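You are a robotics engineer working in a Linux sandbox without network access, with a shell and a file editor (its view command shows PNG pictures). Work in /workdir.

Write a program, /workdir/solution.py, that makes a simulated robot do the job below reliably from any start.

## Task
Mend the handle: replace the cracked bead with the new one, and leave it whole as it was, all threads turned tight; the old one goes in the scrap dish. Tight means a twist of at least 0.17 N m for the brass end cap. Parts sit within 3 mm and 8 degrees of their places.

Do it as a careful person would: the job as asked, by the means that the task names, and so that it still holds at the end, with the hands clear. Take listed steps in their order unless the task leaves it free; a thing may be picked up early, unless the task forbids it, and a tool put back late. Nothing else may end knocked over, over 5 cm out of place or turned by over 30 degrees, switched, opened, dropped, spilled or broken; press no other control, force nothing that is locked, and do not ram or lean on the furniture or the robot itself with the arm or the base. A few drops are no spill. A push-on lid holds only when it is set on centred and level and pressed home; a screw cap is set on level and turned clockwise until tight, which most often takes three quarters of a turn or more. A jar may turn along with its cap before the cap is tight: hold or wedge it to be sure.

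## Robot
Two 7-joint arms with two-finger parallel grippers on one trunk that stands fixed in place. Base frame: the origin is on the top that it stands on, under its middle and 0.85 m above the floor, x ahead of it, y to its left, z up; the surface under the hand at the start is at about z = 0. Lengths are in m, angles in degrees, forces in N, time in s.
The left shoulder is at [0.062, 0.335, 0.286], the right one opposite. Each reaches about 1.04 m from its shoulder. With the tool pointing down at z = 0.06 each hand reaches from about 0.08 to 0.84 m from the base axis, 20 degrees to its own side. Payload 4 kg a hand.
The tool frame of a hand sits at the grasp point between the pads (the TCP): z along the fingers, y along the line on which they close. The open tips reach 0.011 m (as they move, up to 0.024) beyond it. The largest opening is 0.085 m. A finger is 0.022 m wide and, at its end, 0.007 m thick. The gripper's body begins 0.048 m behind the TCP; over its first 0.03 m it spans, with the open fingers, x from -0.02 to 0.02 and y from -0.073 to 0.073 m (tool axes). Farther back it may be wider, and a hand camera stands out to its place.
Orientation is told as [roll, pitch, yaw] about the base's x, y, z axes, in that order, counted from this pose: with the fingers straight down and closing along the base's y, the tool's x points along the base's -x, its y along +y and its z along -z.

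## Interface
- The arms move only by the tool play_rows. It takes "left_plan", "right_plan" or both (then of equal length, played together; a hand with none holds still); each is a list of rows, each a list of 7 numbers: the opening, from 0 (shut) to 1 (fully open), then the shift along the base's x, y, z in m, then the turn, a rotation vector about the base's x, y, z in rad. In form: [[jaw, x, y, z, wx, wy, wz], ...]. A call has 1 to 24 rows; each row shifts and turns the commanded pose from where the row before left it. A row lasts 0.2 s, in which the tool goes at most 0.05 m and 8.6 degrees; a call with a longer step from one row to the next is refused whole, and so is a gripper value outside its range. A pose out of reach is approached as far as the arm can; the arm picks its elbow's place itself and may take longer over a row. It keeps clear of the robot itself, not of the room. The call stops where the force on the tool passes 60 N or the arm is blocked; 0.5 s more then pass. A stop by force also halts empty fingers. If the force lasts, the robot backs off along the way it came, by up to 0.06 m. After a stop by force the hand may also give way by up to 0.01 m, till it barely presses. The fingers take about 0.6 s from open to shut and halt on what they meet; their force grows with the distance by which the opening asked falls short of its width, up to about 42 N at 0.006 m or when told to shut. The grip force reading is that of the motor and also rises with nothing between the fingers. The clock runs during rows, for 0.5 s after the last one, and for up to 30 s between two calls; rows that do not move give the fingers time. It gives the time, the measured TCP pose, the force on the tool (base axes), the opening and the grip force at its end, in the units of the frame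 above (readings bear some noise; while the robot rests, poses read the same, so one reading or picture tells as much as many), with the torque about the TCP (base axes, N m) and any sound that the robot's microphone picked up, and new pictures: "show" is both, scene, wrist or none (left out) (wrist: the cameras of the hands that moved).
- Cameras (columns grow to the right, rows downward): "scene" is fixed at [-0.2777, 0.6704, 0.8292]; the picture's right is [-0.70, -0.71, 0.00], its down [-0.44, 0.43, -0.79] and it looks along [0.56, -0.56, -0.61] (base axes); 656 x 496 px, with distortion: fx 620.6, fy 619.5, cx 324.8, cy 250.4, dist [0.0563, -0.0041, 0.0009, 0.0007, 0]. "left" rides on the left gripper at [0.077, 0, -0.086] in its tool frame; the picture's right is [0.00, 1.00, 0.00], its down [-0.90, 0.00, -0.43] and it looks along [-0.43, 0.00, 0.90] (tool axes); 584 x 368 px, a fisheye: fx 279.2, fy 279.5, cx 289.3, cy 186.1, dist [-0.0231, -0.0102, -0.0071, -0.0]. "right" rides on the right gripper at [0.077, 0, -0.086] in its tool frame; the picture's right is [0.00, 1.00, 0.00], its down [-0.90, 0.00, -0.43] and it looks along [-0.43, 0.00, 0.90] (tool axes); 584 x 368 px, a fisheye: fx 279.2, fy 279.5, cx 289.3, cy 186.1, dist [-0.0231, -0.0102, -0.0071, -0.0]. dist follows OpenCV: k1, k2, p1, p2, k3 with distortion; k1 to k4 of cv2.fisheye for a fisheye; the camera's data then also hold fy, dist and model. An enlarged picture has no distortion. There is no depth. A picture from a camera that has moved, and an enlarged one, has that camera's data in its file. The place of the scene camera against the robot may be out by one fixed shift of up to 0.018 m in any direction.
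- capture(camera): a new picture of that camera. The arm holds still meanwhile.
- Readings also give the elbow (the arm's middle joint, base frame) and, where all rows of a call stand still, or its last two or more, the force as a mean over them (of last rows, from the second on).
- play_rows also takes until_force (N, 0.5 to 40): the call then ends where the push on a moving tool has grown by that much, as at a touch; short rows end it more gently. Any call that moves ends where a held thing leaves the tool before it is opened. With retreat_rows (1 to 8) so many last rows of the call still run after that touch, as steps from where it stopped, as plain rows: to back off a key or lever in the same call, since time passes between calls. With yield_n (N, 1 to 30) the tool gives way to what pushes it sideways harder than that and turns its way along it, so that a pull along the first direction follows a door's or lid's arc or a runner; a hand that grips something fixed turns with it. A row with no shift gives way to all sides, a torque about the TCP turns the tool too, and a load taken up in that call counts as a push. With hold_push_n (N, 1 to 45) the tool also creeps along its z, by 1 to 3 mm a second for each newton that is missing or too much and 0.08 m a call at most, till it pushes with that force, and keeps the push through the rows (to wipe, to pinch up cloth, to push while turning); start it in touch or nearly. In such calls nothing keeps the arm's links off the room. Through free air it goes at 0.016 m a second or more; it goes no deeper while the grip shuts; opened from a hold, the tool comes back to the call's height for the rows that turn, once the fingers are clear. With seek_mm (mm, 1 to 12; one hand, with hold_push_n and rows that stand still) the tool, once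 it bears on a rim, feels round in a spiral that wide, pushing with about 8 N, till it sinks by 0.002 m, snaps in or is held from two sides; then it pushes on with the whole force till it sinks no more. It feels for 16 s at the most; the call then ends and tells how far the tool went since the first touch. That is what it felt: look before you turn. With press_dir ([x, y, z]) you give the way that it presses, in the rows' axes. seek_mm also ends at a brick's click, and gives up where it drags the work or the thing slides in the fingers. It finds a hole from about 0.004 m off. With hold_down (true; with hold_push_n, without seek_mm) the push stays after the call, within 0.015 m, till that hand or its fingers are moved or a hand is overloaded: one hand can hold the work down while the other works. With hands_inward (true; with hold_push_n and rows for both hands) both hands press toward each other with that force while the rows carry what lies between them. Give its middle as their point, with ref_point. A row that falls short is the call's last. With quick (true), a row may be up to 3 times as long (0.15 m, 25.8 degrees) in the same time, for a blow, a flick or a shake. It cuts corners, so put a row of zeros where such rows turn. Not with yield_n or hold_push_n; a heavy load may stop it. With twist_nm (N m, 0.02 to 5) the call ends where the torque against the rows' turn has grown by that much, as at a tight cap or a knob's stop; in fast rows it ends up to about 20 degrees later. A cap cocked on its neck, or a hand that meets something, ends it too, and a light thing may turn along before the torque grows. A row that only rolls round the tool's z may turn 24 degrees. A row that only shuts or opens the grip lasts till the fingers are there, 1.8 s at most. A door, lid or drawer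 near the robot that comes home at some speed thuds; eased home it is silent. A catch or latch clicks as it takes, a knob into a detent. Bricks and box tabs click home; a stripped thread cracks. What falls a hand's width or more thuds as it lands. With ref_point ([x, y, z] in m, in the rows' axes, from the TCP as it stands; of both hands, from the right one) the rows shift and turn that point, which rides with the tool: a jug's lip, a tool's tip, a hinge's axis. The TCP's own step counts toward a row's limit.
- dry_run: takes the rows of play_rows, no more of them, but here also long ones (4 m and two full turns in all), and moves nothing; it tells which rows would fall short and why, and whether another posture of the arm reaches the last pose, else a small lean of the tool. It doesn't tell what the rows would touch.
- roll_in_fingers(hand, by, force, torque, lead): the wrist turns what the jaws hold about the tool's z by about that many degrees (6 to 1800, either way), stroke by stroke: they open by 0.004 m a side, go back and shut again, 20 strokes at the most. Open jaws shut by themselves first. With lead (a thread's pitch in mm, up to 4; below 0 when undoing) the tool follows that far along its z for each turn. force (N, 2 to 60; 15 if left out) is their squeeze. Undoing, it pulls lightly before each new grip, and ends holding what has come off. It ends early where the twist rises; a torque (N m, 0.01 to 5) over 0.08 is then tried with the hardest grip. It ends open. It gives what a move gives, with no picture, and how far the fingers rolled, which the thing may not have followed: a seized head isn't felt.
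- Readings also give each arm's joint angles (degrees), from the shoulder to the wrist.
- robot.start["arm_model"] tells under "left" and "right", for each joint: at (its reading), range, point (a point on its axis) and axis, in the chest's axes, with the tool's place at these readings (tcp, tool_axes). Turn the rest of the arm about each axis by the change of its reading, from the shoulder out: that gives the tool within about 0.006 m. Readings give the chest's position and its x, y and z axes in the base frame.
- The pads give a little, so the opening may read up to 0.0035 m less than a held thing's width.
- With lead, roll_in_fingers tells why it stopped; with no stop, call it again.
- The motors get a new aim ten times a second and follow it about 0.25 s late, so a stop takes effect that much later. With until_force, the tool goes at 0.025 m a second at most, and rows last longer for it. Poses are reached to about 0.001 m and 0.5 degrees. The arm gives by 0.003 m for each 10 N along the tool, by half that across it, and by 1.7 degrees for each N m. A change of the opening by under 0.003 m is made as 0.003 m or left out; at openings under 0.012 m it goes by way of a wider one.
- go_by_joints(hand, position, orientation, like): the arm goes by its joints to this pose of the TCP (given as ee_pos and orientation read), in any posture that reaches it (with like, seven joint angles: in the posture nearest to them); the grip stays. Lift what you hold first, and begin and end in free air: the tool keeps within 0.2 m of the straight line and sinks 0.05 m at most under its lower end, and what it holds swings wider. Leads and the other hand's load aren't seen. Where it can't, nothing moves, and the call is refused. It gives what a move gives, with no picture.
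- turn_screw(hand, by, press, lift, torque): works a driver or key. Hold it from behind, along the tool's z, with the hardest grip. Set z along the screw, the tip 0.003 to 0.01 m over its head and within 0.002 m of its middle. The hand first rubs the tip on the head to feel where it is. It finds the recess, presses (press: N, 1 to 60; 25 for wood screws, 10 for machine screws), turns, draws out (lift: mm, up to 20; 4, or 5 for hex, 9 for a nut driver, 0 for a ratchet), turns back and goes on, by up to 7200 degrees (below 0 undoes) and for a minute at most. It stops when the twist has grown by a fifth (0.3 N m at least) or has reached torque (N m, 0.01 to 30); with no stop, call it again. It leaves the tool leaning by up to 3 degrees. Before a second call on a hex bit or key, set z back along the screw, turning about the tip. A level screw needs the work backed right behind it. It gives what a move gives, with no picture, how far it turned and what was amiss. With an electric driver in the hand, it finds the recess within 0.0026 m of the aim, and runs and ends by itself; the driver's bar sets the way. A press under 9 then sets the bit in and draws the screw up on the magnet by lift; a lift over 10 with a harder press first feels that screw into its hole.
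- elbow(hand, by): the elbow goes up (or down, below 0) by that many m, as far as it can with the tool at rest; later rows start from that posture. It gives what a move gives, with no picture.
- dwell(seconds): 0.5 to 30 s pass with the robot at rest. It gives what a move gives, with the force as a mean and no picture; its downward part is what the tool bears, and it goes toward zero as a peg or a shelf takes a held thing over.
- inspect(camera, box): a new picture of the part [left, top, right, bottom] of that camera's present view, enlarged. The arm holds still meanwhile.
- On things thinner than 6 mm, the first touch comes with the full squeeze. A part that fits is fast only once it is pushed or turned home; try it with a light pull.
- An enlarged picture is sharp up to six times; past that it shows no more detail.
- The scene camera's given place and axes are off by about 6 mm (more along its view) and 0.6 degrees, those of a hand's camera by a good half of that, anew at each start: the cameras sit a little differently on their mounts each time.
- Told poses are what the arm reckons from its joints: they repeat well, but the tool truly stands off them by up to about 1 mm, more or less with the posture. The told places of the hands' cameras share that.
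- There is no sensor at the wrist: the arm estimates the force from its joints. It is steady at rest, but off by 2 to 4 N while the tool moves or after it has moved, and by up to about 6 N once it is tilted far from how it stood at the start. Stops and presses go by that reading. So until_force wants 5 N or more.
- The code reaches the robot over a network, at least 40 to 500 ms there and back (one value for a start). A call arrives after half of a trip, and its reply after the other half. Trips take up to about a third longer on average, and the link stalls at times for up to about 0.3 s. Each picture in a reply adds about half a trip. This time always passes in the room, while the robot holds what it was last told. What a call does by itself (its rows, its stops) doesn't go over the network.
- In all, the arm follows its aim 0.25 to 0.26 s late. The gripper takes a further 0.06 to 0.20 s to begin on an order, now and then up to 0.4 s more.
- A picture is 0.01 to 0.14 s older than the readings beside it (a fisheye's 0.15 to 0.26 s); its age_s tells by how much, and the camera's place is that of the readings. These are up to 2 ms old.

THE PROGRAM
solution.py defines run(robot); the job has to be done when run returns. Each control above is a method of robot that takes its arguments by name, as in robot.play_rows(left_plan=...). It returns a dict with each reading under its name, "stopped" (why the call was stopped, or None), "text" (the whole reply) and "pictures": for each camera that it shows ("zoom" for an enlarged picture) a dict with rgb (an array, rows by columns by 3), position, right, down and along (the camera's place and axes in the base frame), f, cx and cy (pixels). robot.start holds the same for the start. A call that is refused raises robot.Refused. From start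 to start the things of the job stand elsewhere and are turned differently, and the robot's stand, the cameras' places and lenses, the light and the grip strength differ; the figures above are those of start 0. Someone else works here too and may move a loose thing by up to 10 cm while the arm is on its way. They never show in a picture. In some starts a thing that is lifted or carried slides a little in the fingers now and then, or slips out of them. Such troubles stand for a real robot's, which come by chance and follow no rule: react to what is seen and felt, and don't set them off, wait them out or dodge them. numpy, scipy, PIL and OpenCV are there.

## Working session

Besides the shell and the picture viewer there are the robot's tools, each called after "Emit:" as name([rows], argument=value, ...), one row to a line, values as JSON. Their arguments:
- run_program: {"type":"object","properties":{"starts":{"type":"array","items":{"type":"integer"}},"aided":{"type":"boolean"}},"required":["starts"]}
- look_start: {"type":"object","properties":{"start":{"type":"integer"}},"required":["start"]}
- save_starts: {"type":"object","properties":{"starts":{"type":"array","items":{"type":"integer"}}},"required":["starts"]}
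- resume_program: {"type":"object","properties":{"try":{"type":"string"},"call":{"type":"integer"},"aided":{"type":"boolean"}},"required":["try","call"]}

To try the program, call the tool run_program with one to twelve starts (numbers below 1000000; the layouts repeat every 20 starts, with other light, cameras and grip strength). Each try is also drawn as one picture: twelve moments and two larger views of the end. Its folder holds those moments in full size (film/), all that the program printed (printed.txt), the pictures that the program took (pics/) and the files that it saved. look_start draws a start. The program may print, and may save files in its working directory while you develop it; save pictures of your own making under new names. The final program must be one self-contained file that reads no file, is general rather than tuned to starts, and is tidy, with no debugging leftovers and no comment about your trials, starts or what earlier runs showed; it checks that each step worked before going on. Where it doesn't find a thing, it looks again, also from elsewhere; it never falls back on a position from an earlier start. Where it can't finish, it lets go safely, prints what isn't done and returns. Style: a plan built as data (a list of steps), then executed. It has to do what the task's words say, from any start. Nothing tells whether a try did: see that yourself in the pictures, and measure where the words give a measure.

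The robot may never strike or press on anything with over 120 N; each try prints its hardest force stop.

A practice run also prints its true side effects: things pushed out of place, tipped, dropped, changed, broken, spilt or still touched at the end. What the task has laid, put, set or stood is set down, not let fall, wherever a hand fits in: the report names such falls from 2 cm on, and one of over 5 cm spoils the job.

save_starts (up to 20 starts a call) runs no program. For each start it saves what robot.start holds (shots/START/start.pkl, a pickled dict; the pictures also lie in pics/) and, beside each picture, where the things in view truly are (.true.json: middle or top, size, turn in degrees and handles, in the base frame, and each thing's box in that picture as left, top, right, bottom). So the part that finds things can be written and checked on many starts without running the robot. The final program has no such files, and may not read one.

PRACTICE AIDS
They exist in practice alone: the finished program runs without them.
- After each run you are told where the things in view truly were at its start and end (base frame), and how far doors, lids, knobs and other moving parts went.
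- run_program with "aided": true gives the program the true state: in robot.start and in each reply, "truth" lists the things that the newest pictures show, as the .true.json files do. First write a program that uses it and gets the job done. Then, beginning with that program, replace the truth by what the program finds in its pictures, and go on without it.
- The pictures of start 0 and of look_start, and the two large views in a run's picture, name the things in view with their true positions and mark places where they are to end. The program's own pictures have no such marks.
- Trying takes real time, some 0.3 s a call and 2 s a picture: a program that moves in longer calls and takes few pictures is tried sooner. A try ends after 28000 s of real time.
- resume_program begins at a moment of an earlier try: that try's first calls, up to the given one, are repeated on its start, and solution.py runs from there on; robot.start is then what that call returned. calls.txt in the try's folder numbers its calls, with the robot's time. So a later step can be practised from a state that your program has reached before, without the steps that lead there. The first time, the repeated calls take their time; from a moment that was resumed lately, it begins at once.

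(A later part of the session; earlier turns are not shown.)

```bash
cd /workdir; cat src/i_*.py src/k_*.py; cat exp/hooks.py
```

```text
# ---------------------------------------------------------------- recognising the parts

def resting_frames(part):
    """The ways in which a part may rest on the bench, the upright ones first."""
    if part == CAP:
        fallen = [turn(UP, yaw) @ turn([0, 1, 0], tilt) @ turn(UP, spin)
                  for tilt, spin in ((90, 0), (90, 90), (90, 45), (90, 135), (112, 90)) for yaw in range(0, 360, 20)]
        return [*(turn(UP, yaw) for yaw in range(0, 180, 15)), *fallen]
    return [np.eye(3), *(turn(UP, yaw) @ turn([0, 1, 0], 90) for yaw in range(0, 180, 15)),
            *(turn(UP, yaw) @ turn([0, 1, 0], 45) for yaw in range(0, 360, 45))]


def is_lying(pose):
    return abs(pose.axis[2]) < 0.7


def middle_height(part, lying=False):
    """How high above the bench the middle of a resting part is."""
    if part == CAP:
        return CAP_RADIUS if lying else CAP_WALL / 2
    return BEAD_RADIUS if lying else BEAD_HEIGHT / 2


def cracked_share(camera, bead):
    """How much of the side of a bead that faces the camera lies on thin dark lines."""
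    barrel = bead.place(np.concatenate([circle(0.0131, h, 120) for h in np.linspace(-0.006, 0.006, 9)]))
    barrel = barrel[angle(barrel - bead.at, camera.origin - bead.at) < 65]
    light = cv2.GaussianBlur(camera.rgb[..., 0].astype(np.float32), (0, 0), 0.8)
    width = int(0.003 * camera.scale(bead.at)) | 1
    filled = cv2.morphologyEx(light, cv2.MORPH_CLOSE, np.ones((width, width)))
    return np.mean(camera.sample(light / (filled + 1), barrel) < 0.6) if len(barrel) else 0.0


def looks_like(camera, part, pose):
    spots = pose.at + circle(0.008, 0, 16) @ camera.axes
    return pose.score > 0.55 and np.median(camera.sample(tint(camera, part), spots)) > 0.13


def fit_part(camera, part, guesses, reach_mm, spread, swing):
    """The part's pose near the first of the guesses that fits well, else the best; None if none fits."""
    edges, shape, fits = Edges(camera, guesses[0].at), cap_shape if part == CAP else bead_shape, []
    swing = (swing, swing, 8 * (part == CAP))
    for guess in guesses:
        fits += [edges.refine(shape, start, spread, swing) for start in edges.slide(shape, guess, reach_mm, 2)]
        if best(fits).score > 0.78:
            break
    return best(fits) if looks_like(camera, part, best(fits)) else None


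def fit_resting(camera, part, near):
    """A part that rests within two centimetres of a pose, whichever way up."""
    blob = find_blobs(camera, tint(camera, part), near.at, 0.022, BEAD_RADIUS)[0]
    if blob.score < 0.1:
        return None
    guesses = [Pose(blob.at, frame) for frame in (near.frame, *resting_frames(part))]
    fit = fit_part(camera, part, guesses, 9 if part == CAP else 4, 0.004, 8)
    if fit and abs(fit.axis[2]) > 0.98:
        fit.frame = turn_onto(fit.axis, np.sign(fit.axis[2]) * UP) @ fit.frame
    return fit


def fit_on_rod(camera, part, at):
    """A part that sits on the rod at a given height."""
    frames = resting_frames(part)[:12 if part == CAP else 1]
    return fit_part(camera, part, [Pose(at, frame) for frame in frames], 9 if part == CAP else 5,
                    (0.003, 0.003, 0.001), 1)


def fit_held(camera, part, expected, across):
    """A part in the fingers, which may have slid, or turned about the line across them or its own axis."""
    frames = [turn(across, tilt) @ expected.frame for tilt in (0, 15, -15, 30, -30, 50, -50)]
    frames += [expected.frame @ turn(UP, spin) for spin in range(15, 180 * (part == CAP), 15)]
    return fit_part(camera, part, [Pose(expected.at, frame) for frame in frames], 10, 0.003, 5)


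def fit_tip(camera, near):
    edges = Edges(camera, near)
    starts = edges.slide(tip_shape, Pose(near, np.eye(3)), 3)
    return best(edges.refine(tip_shape, start, (0.001, 0.001, 0.0001), start_mm=0.4) for start in starts)


def without(camera, image, points):
    """An image with the known parts at these points blanked out."""
    for point in points:
        if camera.shows(point):
            cv2.circle(image, np.int32(camera.project(point)).tolist(), int(0.017 * camera.scale(point)), 0, -1)
    return image


class Lookout:
    """Finds things with the cameras and keeps the room's record of them."""

    def __init__(self, pilot):
        self.pilot, self.arm, self.room = pilot, pilot.arm, pilot.room

    def views(self, points, leans=(25, 40)):
        """Pictures from the hand's camera: of each point in turn, then of each from other sides."""
        sides = [[] for _ in points]
        for point, used in [*zip(points, sides)] * 3:
            tool = self.pilot.vantage(point, leans, used)
            if tool:
                used.append(tool)
                yield self.arm.view()

    def handle_views(self):
        return self.views([self.room.rod.at + 0.1 * UP], (45, 55))

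    def find_board(self):
        room = self.room
        for camera in self.handle_views():
            rod = find_handle(camera, HANDLE)
            board = find_rectangle(camera, greyness(camera), rod.at + BOARD_TOP * UP, BOARD_HALF)
            if rod.score > 0.2 and board.score > 0.04:
                room.rod, room.board = rod, board
                return
        raise Trouble("the handle on its board is not to be seen")

    def find_dish(self):
        room = self.room
        for camera in self.views([room.dish.at, *(room.rod.at + circle(0.17, 0.02, 3))]):
            red = tint(camera, DISH)
            blob = find_blobs(camera, red, room.rod.at + (BOARD_TOP + 0.012) * UP, 0.33, DISH_HALF)[0]
            dish = find_rectangle(camera, red, blob.at, np.full(2, DISH_HALF))
            if dish.score > 0.3:
                room.dish = dish
                return
        raise Trouble("the scrap dish is not to be seen")

    def examine(self, part, near, stranger=False):
        """A close look at a part that should rest near a pose; gives its pose or None.

        A stranger of the two like-coloured beads is told by its cracks, or by having none.
        """
        camera = self.arm.zoom(near.at, 0.038)
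        pose = fit_resting(camera, part, near)
        if pose and stranger and part in (CRACKED, NEW) and (cracked_share(camera, pose) > 0.012) != (part == CRACKED):
            return None
        if pose:
            height = self.room.level(pose.at) + middle_height(part, is_lying(pose))
            if abs(height - pose.at[2]) < 0.003:
                pose.at = camera.on_level(camera.project(pose.at), height)
        return pose

    def confirm(self, part):
        """Correct the record of a loose part by a close look, or strike it out."""
        pose = self.examine(part, self.room.loose.pop(part))
        if pose is None:
            raise Trouble(f"the {part} is not where it was thought to be")
        self.room.loose[part] = pose
        return pose

    def on_rod(self, part, height):
        at = self.room.rod.at + height * UP
        pose = fit_on_rod(self.arm.zoom(at + 0.003 * UP, 0.035 if part == CAP else 0.024), part, at)
        return pose if pose and abs(pose.at[2] - height) < 0.006 else None

    def search(self, part):
        """Look for a part: from where the hand is, on the rod, and then all around the handle."""
        room = self.room
        if self.spot(self.arm.view(), part) or self.spot_on_rod(part):
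            return
        scene = Camera(self.arm.robot.capture(camera="scene")["pictures"]["scene"])
        points = [hint.at for hint in self.hints(scene, part) if hint.score > 0.38]
        if not any(self.spot(camera, part) for camera in self.views([*points, *(room.rod.at + circle(0.13, 0.016, 4))])):
            raise Trouble(f"the {part} is nowhere to be seen")

    def hints(self, camera, part):
        """Where a picture has patches of a part's colour that are not other, known parts."""
        room = self.room
        known = [pose.at for pose in room.loose.values()]
        known += [room.rod.at + seat_height(i) * UP for i in np.arange(0, len(room.threaded) - 0.5, 0.5)]
        image = without(camera, tint(camera, part), known)
        blobs = find_blobs(camera, image, room.rod.at + 0.016 * UP, 0.45, BEAD_RADIUS, 3)
        return [blob for blob in blobs if blob.score > 0.15 and norm(blob.at - room.rod.at) < 0.45]

    def spot(self, camera, part):
        for hint in self.hints(camera, part):
            pose = self.examine(part, hint, stranger=True)
            if pose:
                self.room.loose[part] = pose
                return True
        return False

    def spot_on_rod(self, part):
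        """A part that got away over the rod may have slid down it, or hang on its thread."""
        room = self.room
        if CAP in room.threaded or not self.pilot.vantage(room.rod.at + LEDGE * UP, (55, 65)):
            return False
        caught = self.on_rod(part, CAP_SEAT + THREAD_LENGTH if part == CAP else LEDGE + BEAD_HEIGHT / 2)
        if caught:
            room.loose[part] = caught
        elif part != CAP and self.on_rod(part, seat_height(len(room.threaded))):
            room.threaded.append(part)
        return room.knows(part)


# ---------------------------------------------------------------- the plan

@dataclass
class Step:
    words: str
    action: object
    details: tuple = ()
    tries: int = 2


def move_step(part, where):
    return Step(f"put the {part} {where}", Job.move, (part, where), tries=16)


def make_plan():
    above = [*HANDLE[HANDLE.index(CRACKED) + 1:], CAP]
    return [Step("find the handle", Job.choose_hand),
            Step("check the hand's camera", Job.calibrate),
            Step("find the board, the new bead and the dish", Job.survey),
            *(move_step(part, ASIDE) for part in reversed(above)),
            move_step(CRACKED, IN_DISH),
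            *(move_step(part, ON_ROD) for part in (NEW, *above)),
            Step("look into the scrap dish", Job.look_into_dish),
            move_step(CRACKED, IN_DISH),
            Step("look the handle over", Job.inspect_handle)]


def carry_out(job, step):
    for _ in range(step.tries):
        try:
            if step.action(job, *step.details):
                return True
        except (Trouble, job.robot.Refused) as trouble:
            print(f"{step.words}: {trouble}")
            job.recover()
    return False


def run(robot):
    job, plan = Job(robot), make_plan()
    for number, step in enumerate(plan):
        if not carry_out(job, step):
            if job.held:
                carry_out(job, move_step(job.held, ASIDE))
            job.recover()
            print("Not done:", "; ".join(step.words for step in plan[number:]))
            return
    print("The handle is mended.")


# ======== dev hooks
import pickle, time, traceback
np.set_printoptions(precision=1, suppress=True, linewidth=200)
LOG = []; T0 = time.time()
def log(*a): LOG.append(' '.join(str(x) for x in a))
_print = print
def print(*a): log('!!', *a); SHORT.append(' '.join(str(x) for x in a))
SHORT = []; STATE = {'n': 0, 'truth': {}, 'pics': []}
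def hl(R):
    z = R[:, 2]; x = R[:, 0]; h = z * FLAT + x * FLAT
    return '(h%.0f l%.0f)' % (np.degrees(np.arctan2(h[1], h[0])), angle(z, -UP))
def fmt(p): return 'None' if p is None else '%s ax%s s%.2f' % (p.at * 1e3, np.degrees(np.arcsin(np.clip(p.axis, -1, 1)))[:2], p.score)
class Spy:
    def __init__(s, r): s.r = r; s.start = r.start; s.Refused = r.Refused
    def __getattr__(s, name):
        f = getattr(s.r, name)
        def g(**k):
            STATE['n'] += 1
            try: r = f(**k)
            except Exception as e: log(STATE['n'], name, 'EXC', e); raise
            for t in r.get('truth', []) or []:
                if 'centre' in t: STATE['truth'][t['name']] = t
            h = k.get('hand') or ('left' if 'left_plan' in k else 'right' if 'right_plan' in k else None)
            if name == 'dry_run':
                if 'fall short' in r['text']: log(STATE['n'], 'dry', r['text'][:260].replace('\n', ' '))
            elif h:
                R = Rotation.from_euler('xyz', r[h + '_orientation'], degrees=True).as_matrix() @ tool_frame(180, 0)
                ex = ' | '.join(l for l in r['text'].split('\n') if not l.startswith(('t:', 'left_', 'right_', 'chest', 'left joints allow', 'right joints allow', 'truth')))
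                opt = {a: b for a, b in k.items() if 'plan' not in a and a not in ('hand', 'like')}
                log(STATE['n'], name, opt or '', 't%.0f/%.0f' % (r['t'], time.time() - T0), np.array(r[h + '_ee_pos']) * 1e3, hl(R), 'F', np.array(r[h + '_force']), 'op%.1f' % (r[h + '_opening'] * 1e3),
                    'el%.2f' % r[h + '_elbow'][2], 'q', np.int32(r[h + '_joint angles'])[3:], ex[:330])
            else: log(STATE['n'], name, k)
            return r
        return g
def wrap(name, show):
    f = globals()[name]
    def g(*a, **k):
        r = f(*a, **k); log('    ', name, show(r, *a)); return r
    globals()[name] = g
def tr(part):
    t = STATE['truth'].get('brass end cap' if part == CAP else part)
    return '' if t is None else 'true %s tilt %s yaw %s' % (np.array(t['centre']) * 1e3, t['tilt'], t['yaw'])
def keep(kind, cam, part, guess, r):
    STATE['pics'].append(dict(n=STATE['n'], kind=kind, part=part, cam={**cam.__dict__, 'rgb': cv2.imencode('.png', cam.rgb)[1]}, guess=guess and guess.__dict__, fit=r and r.__dict__, truth=dict(STATE['truth'])))
    return ''
wrap('fit_part', lambda r, cam, part, g, *a: '%s %s %s %s' % (part, fmt(r), '' if r is None or part != CAP else 'yaw%.0f' % np.degrees(np.arctan2(r.frame[1, 0], r.frame[0, 0])), tr(part)) + keep('part', cam, part, g[0], r))
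wrap('fit_tip', lambda r, cam, near: fmt(r) + ' near %s' % (near * 1e3) + keep('tip', cam, 'tip', Pose(near, np.eye(3)), r))
wrap('fit_fingers', lambda r, cam, tool, o: 'off %s s%.2f' % ((tool.at - r.at) @ tool.frame * 1e3, r.score))
wrap('find_handle', lambda r, *a: fmt(r))
wrap('find_rectangle', lambda r, *a: fmt(r) + ' yaw%.0f' % np.degrees(np.arctan2(r.frame[1, 0], r.frame[0, 0])))
wrap('find_blobs', lambda r, *a: '; '.join('%s %.2f' % (b.at[:2] * 1e3, b.score) for b in r))
def wrapm(cls, name, after=None):
    f = getattr(cls, name)
    def g(self, *a, **k):
        if not after: log('==', name, *[x for x in a if isinstance(x, str)])
        r = f(self, *a, **k)
        if after: log('    ', name, after(self, r))
        return r
    setattr(cls, name, g)
for n in ('survey', 'fetch', 'set_aside', 'scrap', 'thread', 'screw_on', 'unscrew', 'unthread', 'recover', 'look_into_dish', 'inspect_handle'):
    wrapm(Job, n)
for n in ('search', 'spot_on_rod', 'find_dish'): wrapm(Lookout, n)
wrapm(Job, 'see_grip', lambda s, r: '%s %s' % (s.held, fmt(s.grip)))
wrap('cracked_share', lambda r, *a: '%.3f' % r)
_run = run
def run(robot):
    t0 = time.time()
    try: _run(Spy(robot))
    except Exception: print(traceback.format_exc())
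    open('log.txt', 'w').write('\n'.join(LOG) + '\n'); pickle.dump(STATE['pics'], open('fits.pkl', 'wb'))
    _print('\n'.join(SHORT)[-900:]); _print('calls', STATE['n'], 'real', int(time.time() - t0))
```

```bash
cd /workdir; cat src/j_*.py; cat dev.py tools.py exp/fake.py
```

```text
# ---------------------------------------------------------------- the job

ASIDE, IN_DISH, ON_ROD = "aside", "into the scrap dish", "on the rod"
SNUG, TIGHT = 0.22, 0.30    # N m


class Job:
    """Each step is a method that tells whether it is finished; it is called again while it is not."""

    def __init__(self, robot):
        self.robot, self.room = robot, Room()
        self.arms = [Arm(robot, hand) for hand in ("left", "right")]
        self.arm = self.pilot = self.lookout = None
        self.held = self.grip = None    # the part in the hand, and its pose in the tool's frame
        self.ring = None                # how the cap's ring stood
        self.tightened = False

    # ------------------------------------------------------------ steps

    def choose_hand(self):
        """Find the handle and the dish roughly; the hand on the side away from the dish does the work."""
        room = self.room
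        cameras = [Camera(picture) for picture in self.robot.start["pictures"].values()]
        room.rod = best(find_handle(camera, HANDLE) for camera in cameras)
        if room.rod.score < 0.2:
            for arm in self.arms:
                arm.park()
            cameras = [Camera(self.robot.capture(camera=name)["pictures"][name]) for name in self.robot.start["pictures"]]
            room.rod = best(find_handle(camera, HANDLE) for camera in cameras)
        if room.rod.score < 0.15:
            raise Trouble("the handle is not to be seen")
        room.dish = best(find_blobs(camera, tint(camera, DISH), room.rod.at + DISH_RIM * UP, 0.25, DISH_HALF)[0]
                         for camera in cameras)
        far_side = 2 * room.rod.at - room.dish.at
        self.arm, idle = sorted(self.arms, key=lambda arm: norm((arm.shoulder - far_side) * FLAT))
        self.pilot = Pilot(self.arm, room)
        self.lookout = Lookout(self.pilot)
        idle.park()
        return True

    def calibrate(self):
        return self.arm.calibrate() or any(self.arm.calibrate() for _ in self.lookout.handle_views())

    def survey(self):
        self.lookout.find_board()
        self.lookout.search(NEW)
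        self.lookout.find_dish()
        return True

    def move(self, part, where):
        """Do the next thing that brings a part nearer to where it belongs."""
        room = self.room
        if part == self.held:
            if where == IN_DISH:
                self.scrap()
            elif where == ASIDE or not self.grip_suits_rod():
                self.set_aside()
            else:
                self.screw_on() if part == CAP else self.thread()
        elif not room.knows(part):
            self.lookout.search(part)
        elif not self.is_at(part, where):
            if part in room.loose:
                self.fetch(part)
            else:
                self.unscrew() if part == CAP else self.unthread(part)
        return self.is_at(part, where)

    def is_at(self, part, where):
        room = self.room
        if where == ON_ROD:
            return part in room.threaded and (part != CAP or self.tightened)
        if part not in room.loose:
            return False
        return room.in_dish(room.loose[part].at) if where == IN_DISH else room.loose[part].at[2] < VICE_TOP

    def look_into_dish(self):
        self.lookout.find_dish()
        if CRACKED in self.room.loose:
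            self.lookout.confirm(CRACKED)
        return True

    def inspect_handle(self):
        """With the hand drawn back: the beads must show in their order."""
        beads = self.room.threaded[:-1]
        return any(find_handle(camera, beads).score > 0.2 for camera in self.lookout.handle_views())

    def recover(self):
        """After a trouble: note a lost part, open empty fingers and draw the hand up."""
        if self.arm:
            self.arm.play(self.arm.still(3))
            if not self.held or self.arm.opening < 0.015:
                self.let_go()
            self.arm.play(self.arm.rows([raised(self.arm.tool)], SLOW))

    # ------------------------------------------------------------ holding

    def close_on(self, part, pose):
        self.arm.set_jaws(SHUT)
        if not 0.018 < self.arm.opening < 0.031:
            raise Trouble(f"the fingers did not close on the {part}")
        self.room.forget(part)
        self.held, self.grip = part, self.arm.tool.inverse() @ pose
        self.grip.at[1] = 0
        if part != CAP:
            self.grip.frame = frame_along(self.grip.axis * np.sign(self.grip.axis @ [1, 0, -1]))

    def let_go(self, opening=OPEN):
        self.arm.set_jaws(opening)
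        self.held = self.grip = None

    def held_pose(self):
        return self.arm.tool @ self.grip

    def check_hold(self):
        if self.arm.opening < 0.015:
            raise Trouble(f"the {self.held} slipped out of the fingers")

    def see_grip(self, camera):
        """See how the held part lies in the fingers now, and tell whether that could be made out."""
        self.check_hold()
        pose = fit_held(camera, self.held, self.held_pose(), self.arm.tool.frame[:, 1])
        if pose:
            self.grip = self.arm.tool.inverse() @ pose
        return pose is not None

    def grip_suits_rod(self):
        """The cap must turn true with the wrist; a bead's bore must lead the rod past the hand."""
        if self.held == CAP:
            return angle(self.grip.axis, -UP) < 4 and norm(self.grip.at * FLAT) < 0.0025
        return 43 < angle(self.grip.axis, -UP) < 72 and self.grip.axis[0] > 0.6 and abs(self.grip.axis[1]) < 0.15

    # ------------------------------------------------------------ taking

    def come_over(self, part, height, lean, gap):
        """Bring the open hand a gap over a part on the rod; gives the part's pose and the grasp for it."""
        room = self.room
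        guess = Pose(room.rod.at + height * UP, np.eye(3))
        tool = self.pilot.choose(grasps(part, guess, lean), rod_way, part)
        if tool is None:
            raise Trouble(f"the hand cannot get at the {part}")
        self.pilot.travel(raised(tool))
        self.arm.move(tool.moved(gap * UP), pace=STEADY)
        seen = self.lookout.on_rod(part, height)
        if seen is None:
            raise Trouble(f"the {part} is not to be made out on the rod")
        room.rod = Pose(seen.at * FLAT, np.eye(3))
        return seen.at_height(height), tool.moved(room.rod.at - guess.at * FLAT)

    def unscrew(self):
        arm = self.arm
        cap, tool = self.come_over(CAP, CAP_SEAT, 0, 0.04)
        self.ring = self.ring or cap
        arm.move(tool.moved(0.008 * UP), pace=SLOW)
        arm.move(tool, pace=SLOW)
        if not any("come off" in arm.roll(by=-1800, force=60, lead=-THREAD_PITCH)[1] for _ in range(5)):
            raise Trouble("the cap does not come off")
        self.close_on(CAP, Pose(arm.tool.place(grip_point(CAP, tool.frame)), np.eye(3)))
        arm.move(arm.tool.moved(0.03 * UP), pace=SLOW)
        self.check_hold()

    def unthread(self, part):
        bead, tool = self.come_over(part, seat_height(self.room.threaded.index(part)), 52, 0.008)
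        self.arm.move(tool, pace=2 * CREEP)
        self.close_on(part, Pose(bead.at, np.eye(3)))
        self.arm.move(self.arm.tool.at_height(ROD_TOP + 0.04), pace=SLOW)
        self.check_hold()

    def fetch(self, part):
        """Pick a loose part up, looking at it anew from far and from near."""
        arm = self.arm
        arm.set_jaws(OPEN)
        tool = self.choose_grasp(part)
        self.pilot.travel(bench_way(tool)[0])
        from_far = self.lookout.confirm(part)
        back, over, tool = bench_way(self.choose_grasp(part, tool))
        self.pilot.travel(back)
        arm.move(over, pace=SLOW)
        pose = self.lookout.confirm(part)
        shift = (pose.at - from_far.at) * FLAT
        if norm(shift) > 0.005:
            raise Trouble(f"the {part} has moved")
        arm.feel(tool.moved(shift), pace=2 * CREEP, force=8)
        self.close_on(part, pose)
        arm.move(*bench_way(arm.tool)[1::-1], pace=STEADY)
        self.check_hold()

    def choose_grasp(self, part, like=None):
        """A grasp that suits the rod if there is good room for one, else any; best one like a given one."""
        pose = self.room.loose[part]
        wanted = [0] if part == CAP and not is_lying(pose) else WORKING_LEANS
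        options = [(tool, 3 * (lean not in wanted) + (3 * norm(turn_between(tool.frame, like.frame)) if like else 0))
                   for lean in ANY_LEANS for tool in grasps(part, pose, lean)]
        tools, extra = zip(*options)
        tool = self.pilot.choose(tools, bench_way, part, np.array(extra))
        if tool is None:
            self.room.forget(part)
            raise Trouble(f"the hand cannot get at the {part}")
        return tool

    # ------------------------------------------------------------ putting down

    def set_aside(self):
        self.set_down(self.room.free_spots(), OPEN)

    def scrap(self):
        self.lookout.find_dish()
        self.set_down(self.room.dish_spots(), NARROW)

    def choose_placing(self, spots, opening):
        """Stand the held part up if the grip allows; else lay it so that it can be taken better."""
        part, grip = self.held, self.grip
        for lying in (False, True):
            options = placings(part, grip, self.arm.tool.frame, spots, lying)
            extra = self.regrasp_costs(options) if lying and options and part != CRACKED else 0.0
            tool = self.pilot.choose(options, bench_way, part, extra, opening)
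            if tool:
                return tool, lying
        raise Trouble(f"there is no room to put the {part} down")

    def regrasp_costs(self, placings):
        """For each way to lay the held part down: how awkward it would be to take it along its axis."""
        costs = []
        for end in (1,) if self.held == CAP else (1, -1):
            parts = [tool @ self.grip for tool in placings]
            frames = [tool_frame(angle_about(UP, [1, 0, 0], end * part.axis), -30) for part in parts]
            tools = [Pose(part.at - frame @ grip_point(self.held, frame), frame) for part, frame in zip(parts, frames)]
            costs.append(self.pilot.costs(tools, bench_way, self.held))
        return np.min(costs, 0)

    def set_down(self, spots, opening):
        arm, part = self.arm, self.held
        tool, lying = self.choose_placing(spots, opening)
        place = tool.place(self.grip.at)
        self.pilot.travel(bench_way(tool)[0])
        self.see_grip(arm.zoom(self.held_pose().at, 0.028))
        tool = holding(self.grip, tool.frame, place, lying)
        arm.move(bench_way(tool)[1], tool.moved(0.008 * UP), pace=SLOW)
        if not arm.feel(tool.moved(-0.014 * UP)):
            raise Trouble(f"the {part} found nothing to rest on")
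        self.check_hold()
        self.room.loose[part] = self.held_pose()
        self.let_go(opening)
        arm.move(*bench_way(arm.tool)[1::-1], pace=STEADY)
        self.lookout.confirm(part)

    # ------------------------------------------------------------ putting on the rod

    def aim_at_rod(self, options):
        """Hold the part beside the rod's tip, so that one picture shows both.

        Gives the tool pose that has the part upright on the rod's axis, at the height 0.
        """
        room, arm = self.room, self.arm
        tool = self.pilot.choose(options, rod_way, self.held)
        if tool is None:
            raise Trouble(f"the {self.held} cannot be brought upright over the rod")
        tool = holding(self.grip, tool.frame, room.rod.at + (ROD_TOP + middle_height(self.held) + 0.01) * UP)
        self.pilot.travel(tool.moved(0.02 * UP if self.held == CAP else 0.022 * unit(tool.frame[:, 0] * FLAT)))
        near = room.rod.at + ROD_TOP * UP
        camera = arm.zoom((near + self.held_pose().at) / 2, 0.032)
        if not self.see_grip(camera):
            self.set_aside()
            raise Trouble("the part was not to be made out in the fingers")
        if not self.grip_suits_rod():
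            raise Trouble(f"the {self.held} has slid in the fingers")
        tip = fit_tip(camera, near)
        return holding(self.grip, tool.frame, (tip.at if tip.score > 0.7 else near) * FLAT)

    def lower_onto_rod(self, options, seat):
        """Lower the held part over the rod until it bears at its seat, feeling round where it catches."""
        arm = self.arm
        base, foot = self.aim_at_rod(options), middle_height(self.held)
        arm.move(base.moved((ROD_TOP + foot + 0.01) * UP), pace=SLOW)
        arm.move(base.moved((ROD_TOP + foot + 0.005) * UP), pace=CREEP)
        stages = [(ROD_TOP + foot + 0.001, CREEP), (LEDGE + foot - 0.004, CREEP), (seat + 0.006, 0.005), (seat - 0.005, CREEP)]
        for _ in range(4):
            for height, pace in stages:
                if seat - 0.006 < height < self.held_pose().at[2] and arm.feel(base.moved(height * UP), pace):
                    break
            self.check_hold()
            if self.held_pose().at[2] > seat + 0.003:
                arm.seek()
                self.check_hold()
                base = arm.tool.moved(-self.held_pose().at[2] * UP)
            if self.held_pose().at[2] < seat + 0.003:
                return
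        raise Trouble(f"the {self.held} does not go down the rod")

    def thread(self):
        room, arm, part = self.room, self.arm, self.held
        seat = room.rod.at + seat_height(len(room.threaded)) * UP
        self.lower_onto_rod(all_round(holding(self.grip, arm.tool.frame, seat), seat), seat[2])
        self.let_go()
        arm.move(arm.tool.moved(0.008 * UP), pace=SLOW)
        if self.lookout.on_rod(part, seat[2]):
            room.threaded.append(part)
        arm.move(raised(arm.tool), pace=STEADY)

    def screw_on(self):
        """Set the cap on so that its ring will end as it stood, and turn it until the twist rises."""
        room, arm = self.room, self.arm
        seat = room.rod.at + (CAP_SEAT + THREAD_LENGTH) * UP
        tool = holding(self.grip, arm.tool.frame, seat)
        swing = angle_about(UP, (tool @ self.grip).frame[:, 0], self.ring.frame[:, 0]) + THREAD_TURN
        self.lower_onto_rod(all_round(tool, seat, (swing, swing + 180)), seat[2])
        self.held = self.grip = None
        room.threaded.append(CAP)
        turned, stop = 0, ""
        while "twist" not in stop and turned < 2 * THREAD_TURN:
            rolled, stop = arm.roll(by=1800, force=25, lead=THREAD_PITCH, torque=SNUG)
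            turned += max(rolled, 60)
        if "twist" not in stop or turned < 0.8 * THREAD_TURN:
            raise Trouble("the cap does not run down its thread")
        arm.roll(by=30, force=60, lead=THREAD_PITCH, torque=TIGHT)
        self.let_go()
        arm.move(arm.tool.moved(0.04 * UP), pace=SLOW)
        self.tightened = self.lookout.on_rod(CAP, CAP_SEAT) is not None
        arm.move(raised(arm.tool), pace=STEADY)


from tools import *
for f in sorted(glob.glob('/workdir/src/*.py')): exec(open(f).read())
np.set_printoptions(precision=2,suppress=True,linewidth=170)
def overlay(cam,shape,f,half=None,k=2,gamma=.7,size=600):
    im=cv2.resize(np.uint8(255*(cam.rgb/255.)**gamma),None,fx=k,fy=k,interpolation=cv2.INTER_CUBIC)
    for u in cam.project(shape(cam,f)[0]): cv2.circle(im,tuple(np.int32((u*k+.5*(k-1))*16)),20,(255,0,0),-1,cv2.LINE_AA,4)
    if half:
        c=cam.project(f.at)*k; r=half*cam.scale(f.at)*k
        im=cv2.resize(cv2.getRectSubPix(im,(int(2*r),int(2*r)),tuple(map(float,c))),(size,size),interpolation=cv2.INTER_AREA)
    return im
def dataset():
    D={s:pickle.load(open(f'runs/010_start{s}/data.pkl','rb')) for s in (4,5,6,11,18,19)}
    for s in D:
        d=D[s]['fingers']; f=fit_fingers(Camera(d['pic']),Pose(d['pos'],d['R']),d['opening']); off=d['R'].T@(d['pos']-f.at)
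        for d in D[s].values(): d['cam']=Camera(d['pic'],d['R']@off); d['off']=off; d['fs']=f.score
    return D
def truth0(s):
    T={}
    for c in('scene','left','right'):
        for t in json.load(open(f'shots/{s}/pics/000_{c}.true.json'))['things']:
            if 'centre' in t: T.setdefault(t['name'],t)
            if 'top' in t and 'dish' in t['name']: T.setdefault('dishtop',t)
    return T
def fits(run):
    out=pickle.load(open(f'runs/{run}/fits.pkl','rb'))
    for d in out:
        c=Camera.__new__(Camera); c.__dict__=d['cam']; c.rgb=cv2.imdecode(c.rgb,1); c.size=np.array(c.rgb.shape[1::-1]); d['cam']=c
        for k in('fit','guess'): d[k]=d[k] and Pose(**d[k])
    return out
import pickle, numpy as np, cv2, json, glob, os
def sheet(ims,cols,name,sc=1):
    ims=[cv2.imread(i)[...,::-1] if isinstance(i,str) else i for i in ims]
    if sc!=1: ims=[cv2.resize(i,None,fx=sc,fy=sc,interpolation=cv2.INTER_AREA if sc<1 else cv2.INTER_CUBIC) for i in ims]
    H=max(i.shape[0] for i in ims);W=max(i.shape[1] for i in ims)
    rows=(len(ims)+cols-1)//cols
    o=np.zeros((rows*H,cols*W,3),np.uint8)
    for j,i in enumerate(ims): o[j//cols*H:j//cols*H+i.shape[0], j%cols*W:j%cols*W+i.shape[1]]=i
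    cv2.imwrite(name,o[...,::-1])
def start(s): return pickle.load(open(f'/workdir/shots/{s}/start.pkl','rb'))
def loadpic(png):
    p=json.load(open(png[:-4]+'.json'))
    p={k:(np.array(v) if isinstance(v,list) else v) for k,v in p.items()}
    p['rgb']=np.ascontiguousarray(cv2.imread(png)[...,::-1]); return p
if __name__=='__main__':
    import sys
    sheet(sys.argv[4:],int(sys.argv[2]),sys.argv[1],float(sys.argv[3]))
exec(open('dev.py').read())
import time
def hl(R):
    z = R[:, 2]; x = R[:, 0]; h = z * FLAT + x * FLAT
    return '(h%.0f l%.0f cam%s)' % (np.degrees(np.arctan2(h[1], h[0])), angle(z, -UP), '+' if x[2]>-1e-3 else '-')
def mkjob(s,hand='left'):
    class R: start=start(s)
    job=Job(R); T=truth0(s); job.arm=job.arms[hand=='right']; job.pilot=Pilot(job.arm,job.room); job.lookout=Lookout(job.pilot); room=job.room
    job.arm.verdict=lambda poses:'ok'
    rod=np.array(T['green bead']['centre'])*FLAT; room.rod=Pose(rod,np.eye(3)); room.board=Pose(rod+BOARD_TOP*UP,turn(UP,0 if s==18 else 90))
    room.dish=Pose(np.array(T['dishtop']['top'])+.008*UP,np.eye(3))
    n=T['new bead']; room.loose[NEW]=Pose(np.array(n['centre'])-.0005*UP,np.eye(3) if n['tilt']!=90 else turn([0,1,0],90))
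    return job
def show(tag,job,tool,target=None,op=OPEN):
    if tool is None: print(tag,None); return
    T=stacked([tool]); print('  ',tag,(tool.at*1e3).round(),hl(tool.frame),'q',job.arm.joints(tool,0).round(),'tight,risk',np.ravel(job.room.crowding(T,op,target)),job.pilot.costs([tool],bench_way,target,op))
def take(job,part,pose,tool):
    job.arm.tool=tool; job.arm.set_jaws=lambda o:0; job.arm.opening=.026; job.close_on(part,pose)
def put(job,spots,op=OPEN,v=1):
    tool,ly=job.choose_placing(spots,op)
    if v: show('put %s %s'%(job.held,ly),job,tool,job.held,op)
    job.room.loose[job.held]=tool@job.grip; job.held=None; job.arm.tool=tool
```

```bash
cd /workdir; ls runs/015_start8; grep -n '!!\|^==' runs/015_start8/log.txt | cut -c1-170 | tail -80
```

```text
calls.txt
film
film.png
fits.pkl
log.txt
pics
printed.txt
solution.py
13:== survey
19:== search new bead
26:== find_dish
32:== unscrew
44:== set_aside
54:!! put the end cap aside: stopped in row 4 (left hand): the held thing left the tool; the commanded pose is now the measured one
55:== recover
59:== search end cap
65:== spot_on_rod end cap
93:== unthread purple bead
102:== set_aside
116:== unthread blue bead
125:== set_aside
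138:== unthread teal bead
147:== set_aside
160:== unthread green bead
166:!! put the green bead aside: the green bead is not to be made out on the rod
167:== recover
171:== unthread green bead
179:== set_aside
195:== unthread cracked bead
207:== scrap
208:== find_dish
226:== fetch new bead
241:== thread
259:== fetch green bead
277:== thread
298:== search green bead
301:== spot_on_rod green bead
308:== fetch teal bead
323:== thread
341:== fetch blue bead
356:== thread
374:== fetch purple bead
390:== thread
408:== fetch end cap
415:!! put the end cap on the rod: the end cap is not where it was thought to be
416:== recover
420:== search end cap
426:== spot_on_rod end cap
447:== fetch end cap
454:!! put the end cap on the rod: the end cap is not where it was thought to be
455:== recover
459:== search end cap
465:== fetch end cap
479:== set_aside
492:== fetch end cap
507:== set_aside
524:== fetch end cap
543:!! put the end cap on the rod: stopped in row 7 (left hand): the held thing left the tool; the commanded pose is now the measured one
544:== recover
548:== search end cap
554:== fetch end cap
572:== set_aside
585:== fetch end cap
600:== set_aside
614:== fetch end cap
629:== set_aside
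642:== recover
646:!! Not done: put the end cap on the rod; look into the scrap dish; put the cracked bead into the scrap dish; look the handle over
```

```bash
cd /workdir; grep -n '!!\|^==' runs/015_start13/log.txt | cut -c1-170 | tail -40; grep -n 'blocked' runs/015_start18/log.txt | cut -c1-400
```

```text
225:== fetch new bead
240:== thread
258:== fetch green bead
273:== thread
291:== fetch teal bead
306:== thread
323:== fetch blue bead
334:!! put the blue bead on the rod: the blue bead is not where it was thought to be
335:== recover
339:== search blue bead
345:== fetch blue bead
347:!! put the blue bead on the rod: the hand cannot get at the blue bead
348:== recover
352:== search blue bead
358:== fetch blue bead
360:!! put the blue bead on the rod: the hand cannot get at the blue bead
361:== recover
365:== search blue bead
371:== fetch blue bead
373:!! put the blue bead on the rod: the hand cannot get at the blue bead
374:== recover
378:== search blue bead
384:== fetch blue bead
386:!! put the blue bead on the rod: the hand cannot get at the blue bead
387:== recover
391:== search blue bead
397:== fetch blue bead
399:!! put the blue bead on the rod: the hand cannot get at the blue bead
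400:== recover
404:== search blue bead
410:== fetch blue bead
412:!! put the blue bead on the rod: the hand cannot get at the blue bead
413:== recover
417:== search blue bead
423:== fetch blue bead
425:!! put the blue bead on the rod: the hand cannot get at the blue bead
426:== recover
430:== search blue bead
436:== recover
440:!! Not done: put the blue bead on the rod; put the purple bead on the rod; put the end cap on the rod; look into the scrap dish; put the cracked bead into the scrap d
82:63 play_rows  t218/685 [636.2 271.6 304.2] (h97 l46) F [-2.6 -0.8 -3.8] op41.5 el0.49 q [ 50  -8  92 -99] the left upper arm leant on something, up to 65 N | hardest press of base, trunk or arm so far: 63 N | stops so far: 1 | stopped in row 22 (left hand): the arm was blocked (upper arm on something outside); the commanded pose is now the measured one
83:!! put the purple bead aside: stopped in row 22 (left hand): the arm was blocked (upper arm on something outside); the commanded pose is now the measured one
```

```bash
cd /workdir; sed -n '44,92p' runs/015_start8/log.txt | cut -c1-210; echo ......; sed -n '408,645p' runs/015_start8/log.txt | grep -v 'play_rows\|inspect\|capture' | cut -c1-200
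```

```text
== set_aside
30 dry left hand would fall short: row 3, 4, 5, 6, 7, 8, 9, 10 (row 3: the arm would meet the robot's body; short by 0.049 m and 37.0 degrees; another posture of the arm reaches the last pose)
32 dry left hand would fall short: row 3, 4, 5, 6 (row 3: the arm would meet the robot's body; short by 0.049 m and 37.0 degrees; another posture of the arm reaches the last pose)
34 play_rows  t173/580 [171.8  -6.4 300.5] (h-72 l0) F [-0.1  1.6  0. ] op24.8 el0.70 q [99  4 72 -4] 
35 play_rows  t176/586 [136.6 -63.5 300.4] (h-171 l1) F [ 0.   2.1 -0.3] op24.8 el0.68 q [90 14 76 77] 
36 play_rows  t179/588 [138.  -63.4 129.8] (h-172 l1) F [-1.3  0.9 -0.2] op24.8 el0.64 q [108  26  49  66] 
37 inspect {'camera': 'left', 'box': [231, 186, 359, 314]}
     fit_part end cap [138.  -63.  110.7] ax[-1.  -0.4] s0.82 yaw99 true [138. -63. 122.] tilt 1 yaw 98.0
     see_grip end cap [ 0.   0.  19.1] ax[0.9 0.7] s0.82
38 play_rows  t180/593 [137.8 -62.7  85.7] (h-172 l1) F [-1.3  0.1  0. ] op0.0 el0.63 q [111  30  42  63] stopped in row 4 (left hand): the held thing left the tool; the commanded pose is now the measured one
!! put the end cap aside: stopped in row 4 (left hand): the held thing left the tool; the commanded pose is now the measured one
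== recover
39 play_rows  t182/598 [137.8 -62.5  85.7] (h-172 l1) F [-1.   0.2  0.2] op0.0 el0.63 q [111  30  42  63] 
40 play_rows  t183/599 [137.8 -62.5  85.7] (h-172 l1) F [-1.1  0.2  0.2] op41.9 el0.63 q [111  30  42  63] 
41 play_rows  t187/604 [137.6 -62.8 300.6] (h-172 l1) F [-0.5  0.8 -1.7] op41.9 el0.68 q [90 14 77 77] 
== search end cap
42 capture {'camera': 'left'}
     find_blobs [133.1 -38.6] 0.28; [430.1 224.6] 0.10; [ 477.3 -393. ] 0.09
43 inspect {'camera': 'left', 'box': [278, 92, 336, 149]}
     find_blobs [134.7 -37. ] 0.28
     fit_part end cap None  true [132. -28.  20.] tilt 98 yaw -42.0
== spot_on_rod end cap
46 play_rows  t196/618 [292.9 102.4 319.2] (h-150 l55) F [-0.9  0.4  1.7] op41.9 el0.64 q [ 92 -22  92 125] 
47 play_rows  t197/619 [293.5 101.4 319.9] (h-150 l55) F [-0.8  1.1  0.9] op41.9 el0.63 q [ 92 -22  93 125] 
48 inspect {'camera': 'left', 'box': [247, 138, 332, 223]}
     fit_part end cap None  true [132. -28.  20.] tilt 98 yaw -42.0
49 capture {'camera': 'scene'}
     find_blobs [109.4 228. ] 0.45; [119.6 -15. ] 0.36; [241.1 136.9] 0.32
52 play_rows  t202/626 [141.4 236.3 319.6] (h-170 l25) F [-0.2  0.6  1.2] op41.9 el0.69 q [117 -14  96 166] 
53 play_rows  t203/627 [142.6 236.  320.5] (h-170 l25) F [0.2 1.3 0.2] op41.9 el0.69 q [117 -14  97 166] 
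54 capture {'camera': 'left'}
     find_blobs [133.1 -42. ] 0.37; [-214.6 -224.2] 0.13; [ 396.3 -396.4] 0.12
55 inspect {'camera': 'left', 'box': [105, 149, 148, 193]}
     find_blobs [134.7 -40.4] 0.38
     fit_part end cap None  true [132. -28.  20.] tilt 98 yaw -42.0
58 play_rows  t211/640 [367.4  70.1 319.8] (h-150 l25) F [-1.2  0.2 -0.9] op41.9 el0.66 q [ 80  -3  87 110] 
59 play_rows  t212/642 [366.3  68.8 319.5] (h-150 l25) F [-0.3  0.7 -0.5] op41.9 el0.66 q [ 80  -3  87 110] 
60 capture {'camera': 'left'}
     find_blobs [133.1 -38.6] 0.29; [511.1 444. ] 0.10; [-241.6  346.1] 0.08
61 inspect {'camera': 'left', 'box': [283, 23, 329, 69]}
     find_blobs [131.3 -37. ] 0.31
     fit_part end cap None  true [132. -28.  20.] tilt 98 yaw -42.0
64 play_rows  t220/653 [241.2 188.3 319.8] (h-170 l25) F [ 0.2 -1.1  0.5] op41.9 el0.70 q [103  -7  90 142] 
65 play_rows  t221/654 [241.5 188.4 320.2] (h-170 l25) F [-0.5 -0.2  0.8] op41.9 el0.70 q [103  -7  90 142] 
66 capture {'camera': 'left'}
     find_blobs [133.1 -42. ] 0.36; [507.7 494.6] 0.12; [-79.6  -1.5] 0.10
67 inspect {'camera': 'left', 'box': [137, 92, 183, 138]}
     find_blobs [134.7 -40.4] 0.36
     fit_part end cap [134.6 -40.   18.8] ax[ 2.  83.3] s0.63 yaw179 true [132. -28.  20.] tilt 98 yaw -42.0
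......
== fetch end cap
     find_blobs [133.3 -36.8] 0.27
     fit_part end cap None  true [132. -28.  20.] tilt 98 yaw -42.0
!! put the end cap on the rod: the end cap is not where it was thought to be
== recover
== search end cap
     find_blobs [133.1 -38.7] 0.27; [129.7 -11.7] 0.07; [ -39.  -399.8] 0.06
     find_blobs [131.4 -37.1] 0.24
     fit_part end cap None  true [132. -28.  20.] tilt 98 yaw -42.0
== spot_on_rod end cap
     fit_part end cap None  true [132. -28.  20.] tilt 98 yaw -42.0
     find_blobs [220.9 -65.7] 0.47; [241.1 136.8] 0.43; [119.6 -15.1] 0.36
     find_blobs [129.7 -35.3] 0.28; [ 609.  -156.8] 0.08; [457.1 295.4] 0.08
     find_blobs [131.4 -33.7] 0.27
     fit_part end cap None  true [132. -28.  20.] tilt 98 yaw -42.0
     find_blobs [133.1 -42.1] 0.33; [ 389.6 -393.1] 0.09; [133.1 -15.1] 0.09
     find_blobs [134.7 -40.4] 0.32
     fit_part end cap [133.8 -39.7  18. ] ax[ 2.9 85. ] s0.57 yaw177 true [132. -28.  20.] tilt 98 yaw -42.0
== fetch end cap
     find_blobs [132.  -38.1] 0.28
     fit_part end cap None  true [132. -28.  20.] tilt 98 yaw -42.0
!! put the end cap on the rod: the end cap is not where it was thought to be
== recover
== search end cap
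     find_blobs [129.7 -35.3] 0.26; [659.6 211.1] 0.21; [ 247.9 -153.4] 0.09
     find_blobs [131.4 -37.1] 0.28
     fit_part end cap [131.6 -39.4  19.4] ax[ 2.9 85.7] s0.59 yaw-112 true [132. -28.  20.] tilt 98 yaw -42.0
== fetch end cap
     find_blobs [133.2 -37.7] 0.27
     fit_part end cap [132.4 -39.3  23. ] ax[ 1.3 84.2] s0.57 yaw-115 true [132. -28.  20.] tilt 98 yaw -42.0
     find_blobs [130.5 -38. ] 0.34
     fit_part end cap [132.2 -38.6  22.5] ax[ 1.6 84.6] s0.58 yaw-130 true [132. -28.  20.] tilt 98 yaw -42.0
== set_aside
     fit_part end cap [ 160.1 -122.3  112.6] ax[-79.3  10.7] s0.68 yaw-105 true [ 149. -120.  112.] tilt 93 yaw 59.0
     see_grip end cap [-1.9  0.1 21. ] ax[75.  -0.7] s0.68
     find_blobs [ 136.7 -129.5] 0.27
     fit_part end cap [ 137.3 -130.1   26.4] ax[-77.8  10.8] s0.72 yaw-137 true [ 126. -129.   20.] tilt 98 yaw 37.0
== fetch end cap
     find_blobs [ 135.6 -131.8] 0.33
     fit_part end cap [ 138.5 -131.5   21.8] ax[-77.7  10.3] s0.82 yaw-136 true [ 126. -129.   20.] tilt 98 yaw 37.0
     find_blobs [ 137.  -129.9] 0.36
     fit_part end cap [ 137.5 -131.3   22.2] ax[-77.   10.3] s0.82 yaw-140 true [ 126. -129.   20.] tilt 98 yaw 37.0
== set_aside
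419 dry left hand would fall short: row 3, 4, 5, 6, 7, 8, 9, 10 (row 3: the arm would meet the robot's body; short by 0.111 m and 54.0 degrees; another posture of the arm reaches the last pose)
421 dry left hand would fall short: row 3, 4, 5, 6 (row 3: the arm would meet the robot's body; short by 0.111 m and 54.0 degrees; another posture of the arm reaches the last pose)
425 elbow {'by': 0.1401} t788/1545 [104.  190.7 299.1] (h29 l66) F [-2.9  0.4 -1.8] op24.8 el0.65 q [ 120   21   90 -141] 
     fit_part end cap [119.7 200.5  72.8] ax[ 0.1 -0.7] s0.83 yaw-159 true [119. 200.  84.] tilt 0 yaw 20.0
     see_grip end cap [ 5.9 -0.2 18.9] ax[66.3  0.8] s0.83
     find_blobs [175.6 232.1] 0.33
     fit_part end cap [179.7 234.3  19.7] ax[1.8 1.9] s0.66 yaw-158 true [184. 236.  26.] tilt 0 yaw 20.0
== fetch end cap
434 dry left hand would fall short: row 3, 4, 5, 6, 7, 8, 9, 10 (row 3: the arm would meet the robot's body; short by 0.138 m and 141.0 degrees; another posture of the arm reaches the last pose)
436 dry left hand would fall short: row 3, 4, 5, 6 (row 3: the arm would meet the robot's body; short by 0.138 m and 141.0 degrees; another posture of the arm reaches the last pose)
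440 elbow {'by': 0.2871} t822/1596 [236.6 224.  299.7] (h170 l40) F [ 0.2  0.6 -0.8] op42.2 el0.64 q [100   5 100 139] 
     find_blobs [184.7 235.9] 0.37
     fit_part end cap [183.9 236.8  14.8] ax[ 0.4 -0.5] s0.86 yaw-160 true [184. 236.  26.] tilt 0 yaw 20.0
     find_blobs [185.3 235.1] 0.40
     fit_part end cap [183.6 236.7  14.7] ax[2. 1.] s0.89 yaw-161 true [184. 236.  26.] tilt 0 yaw 20.0
!! put the end cap on the rod: stopped in row 7 (left hand): the held thing left the tool; the commanded pose is now the measured one
== recover
== search end cap
     find_blobs [264.7 184.1] 0.29; [ 322.1 -109.6] 0.08; [450.4 400.1] 0.07
     find_blobs [266.4 185.7] 0.28
     fit_part end cap [264.2 183.9  22.6] ax[39.5 42.2] s0.76 yaw138 true [270. 190.  18.] tilt 113 yaw -40.0
== fetch end cap
457 dry left hand would fall short: row 3, 4, 5, 6, 7, 8, 9, 10 (row 3: joint 6, 7 at its end (1 is at the shoulder); short by 0.017 m and 31.0 degrees; another posture of the arm reaches the last pos
459 dry left hand would fall short: row 3, 4, 5, 6 (row 3: joint 6, 7 at its end (1 is at the shoulder); short by 0.017 m and 31.0 degrees; another posture of the arm reaches the last pose)
     find_blobs [262.5 182. ] 0.39
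     fit_part end cap [263.  183.4  22.9] ax[39.8 42.6] s0.79 yaw140 true [270. 190.  18.] tilt 113 yaw -40.0
     find_blobs [263.5 184.2] 0.41
     fit_part end cap [262.8 183.2  21.9] ax[39.6 42.6] s0.84 yaw140 true [270. 190.  18.] tilt 113 yaw -40.0
== set_aside
     fit_part end cap [313.6 118.  115.7] ax[43.4 46.6] s0.86 yaw137 true [322. 126. 116.] tilt 91 yaw -44.0
     see_grip end cap [ 4.8 -0.3 20.4] ax[86.3  0. ] s0.86
     find_blobs [300.2 122.9] 0.32
     fit_part end cap [298.3 121.2  21.3] ax[44.  45.9] s0.80 yaw136 true [307. 129.  21.] tilt 90 yaw -44.0
== fetch end cap
     find_blobs [296.6 119.5] 0.34
     fit_part end cap [298.6 121.   21.2] ax[43.6 46.4] s0.89 yaw136 true [307. 129.  21.] tilt 90 yaw -44.0
     find_blobs [297.1 122.8] 0.34
     fit_part end cap [298.3 120.8  21. ] ax[43.7 46.3] s0.85 yaw136 true [307. 129.  21.] tilt 90 yaw -44.0
== set_aside
     fit_part end cap [183.1 186.7  76. ] ax[-0.3 -1. ] s0.78 yaw-113 true [183. 187.  88.] tilt 1 yaw 67.0
     see_grip end cap [ 2.9  0.  20.5] ax[60.7 -0.4] s0.78
     find_blobs [120.1 189.6] 0.36
     fit_part end cap [115.5 191.5  14.1] ax[ 0.2 -0.4] s0.89 yaw-112 true [115. 191.  26.] tilt 0 yaw 68.0
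== fetch end cap
     find_blobs [116.9 189.8] 0.35
     fit_part end cap [115.8 191.4  14.3] ax[-0.2 -0.4] s0.86 yaw-112 true [115. 191.  26.] tilt 0 yaw 68.0
     find_blobs [117.3 189.7] 0.40
     fit_part end cap [115.6 191.3  14.8] ax[-0.8 -1.4] s0.89 yaw-112 true [115. 191.  26.] tilt 0 yaw 68.0
== set_aside
     fit_part end cap [234.  167.7  90.7] ax[-0.5 -0.9] s0.84 yaw-92 true [234. 168. 102.] tilt 0 yaw 88.0
     see_grip end cap [-5.8  0.2 20.2] ax[40.5 -1. ] s0.84
     find_blobs [185.6 166.4] 0.36
     fit_part end cap [184.6 167.8  14.3] ax[-0.2 -0.1] s0.83 yaw-93 true [184. 168.  26.] tilt 0 yaw 87.0
== recover
```

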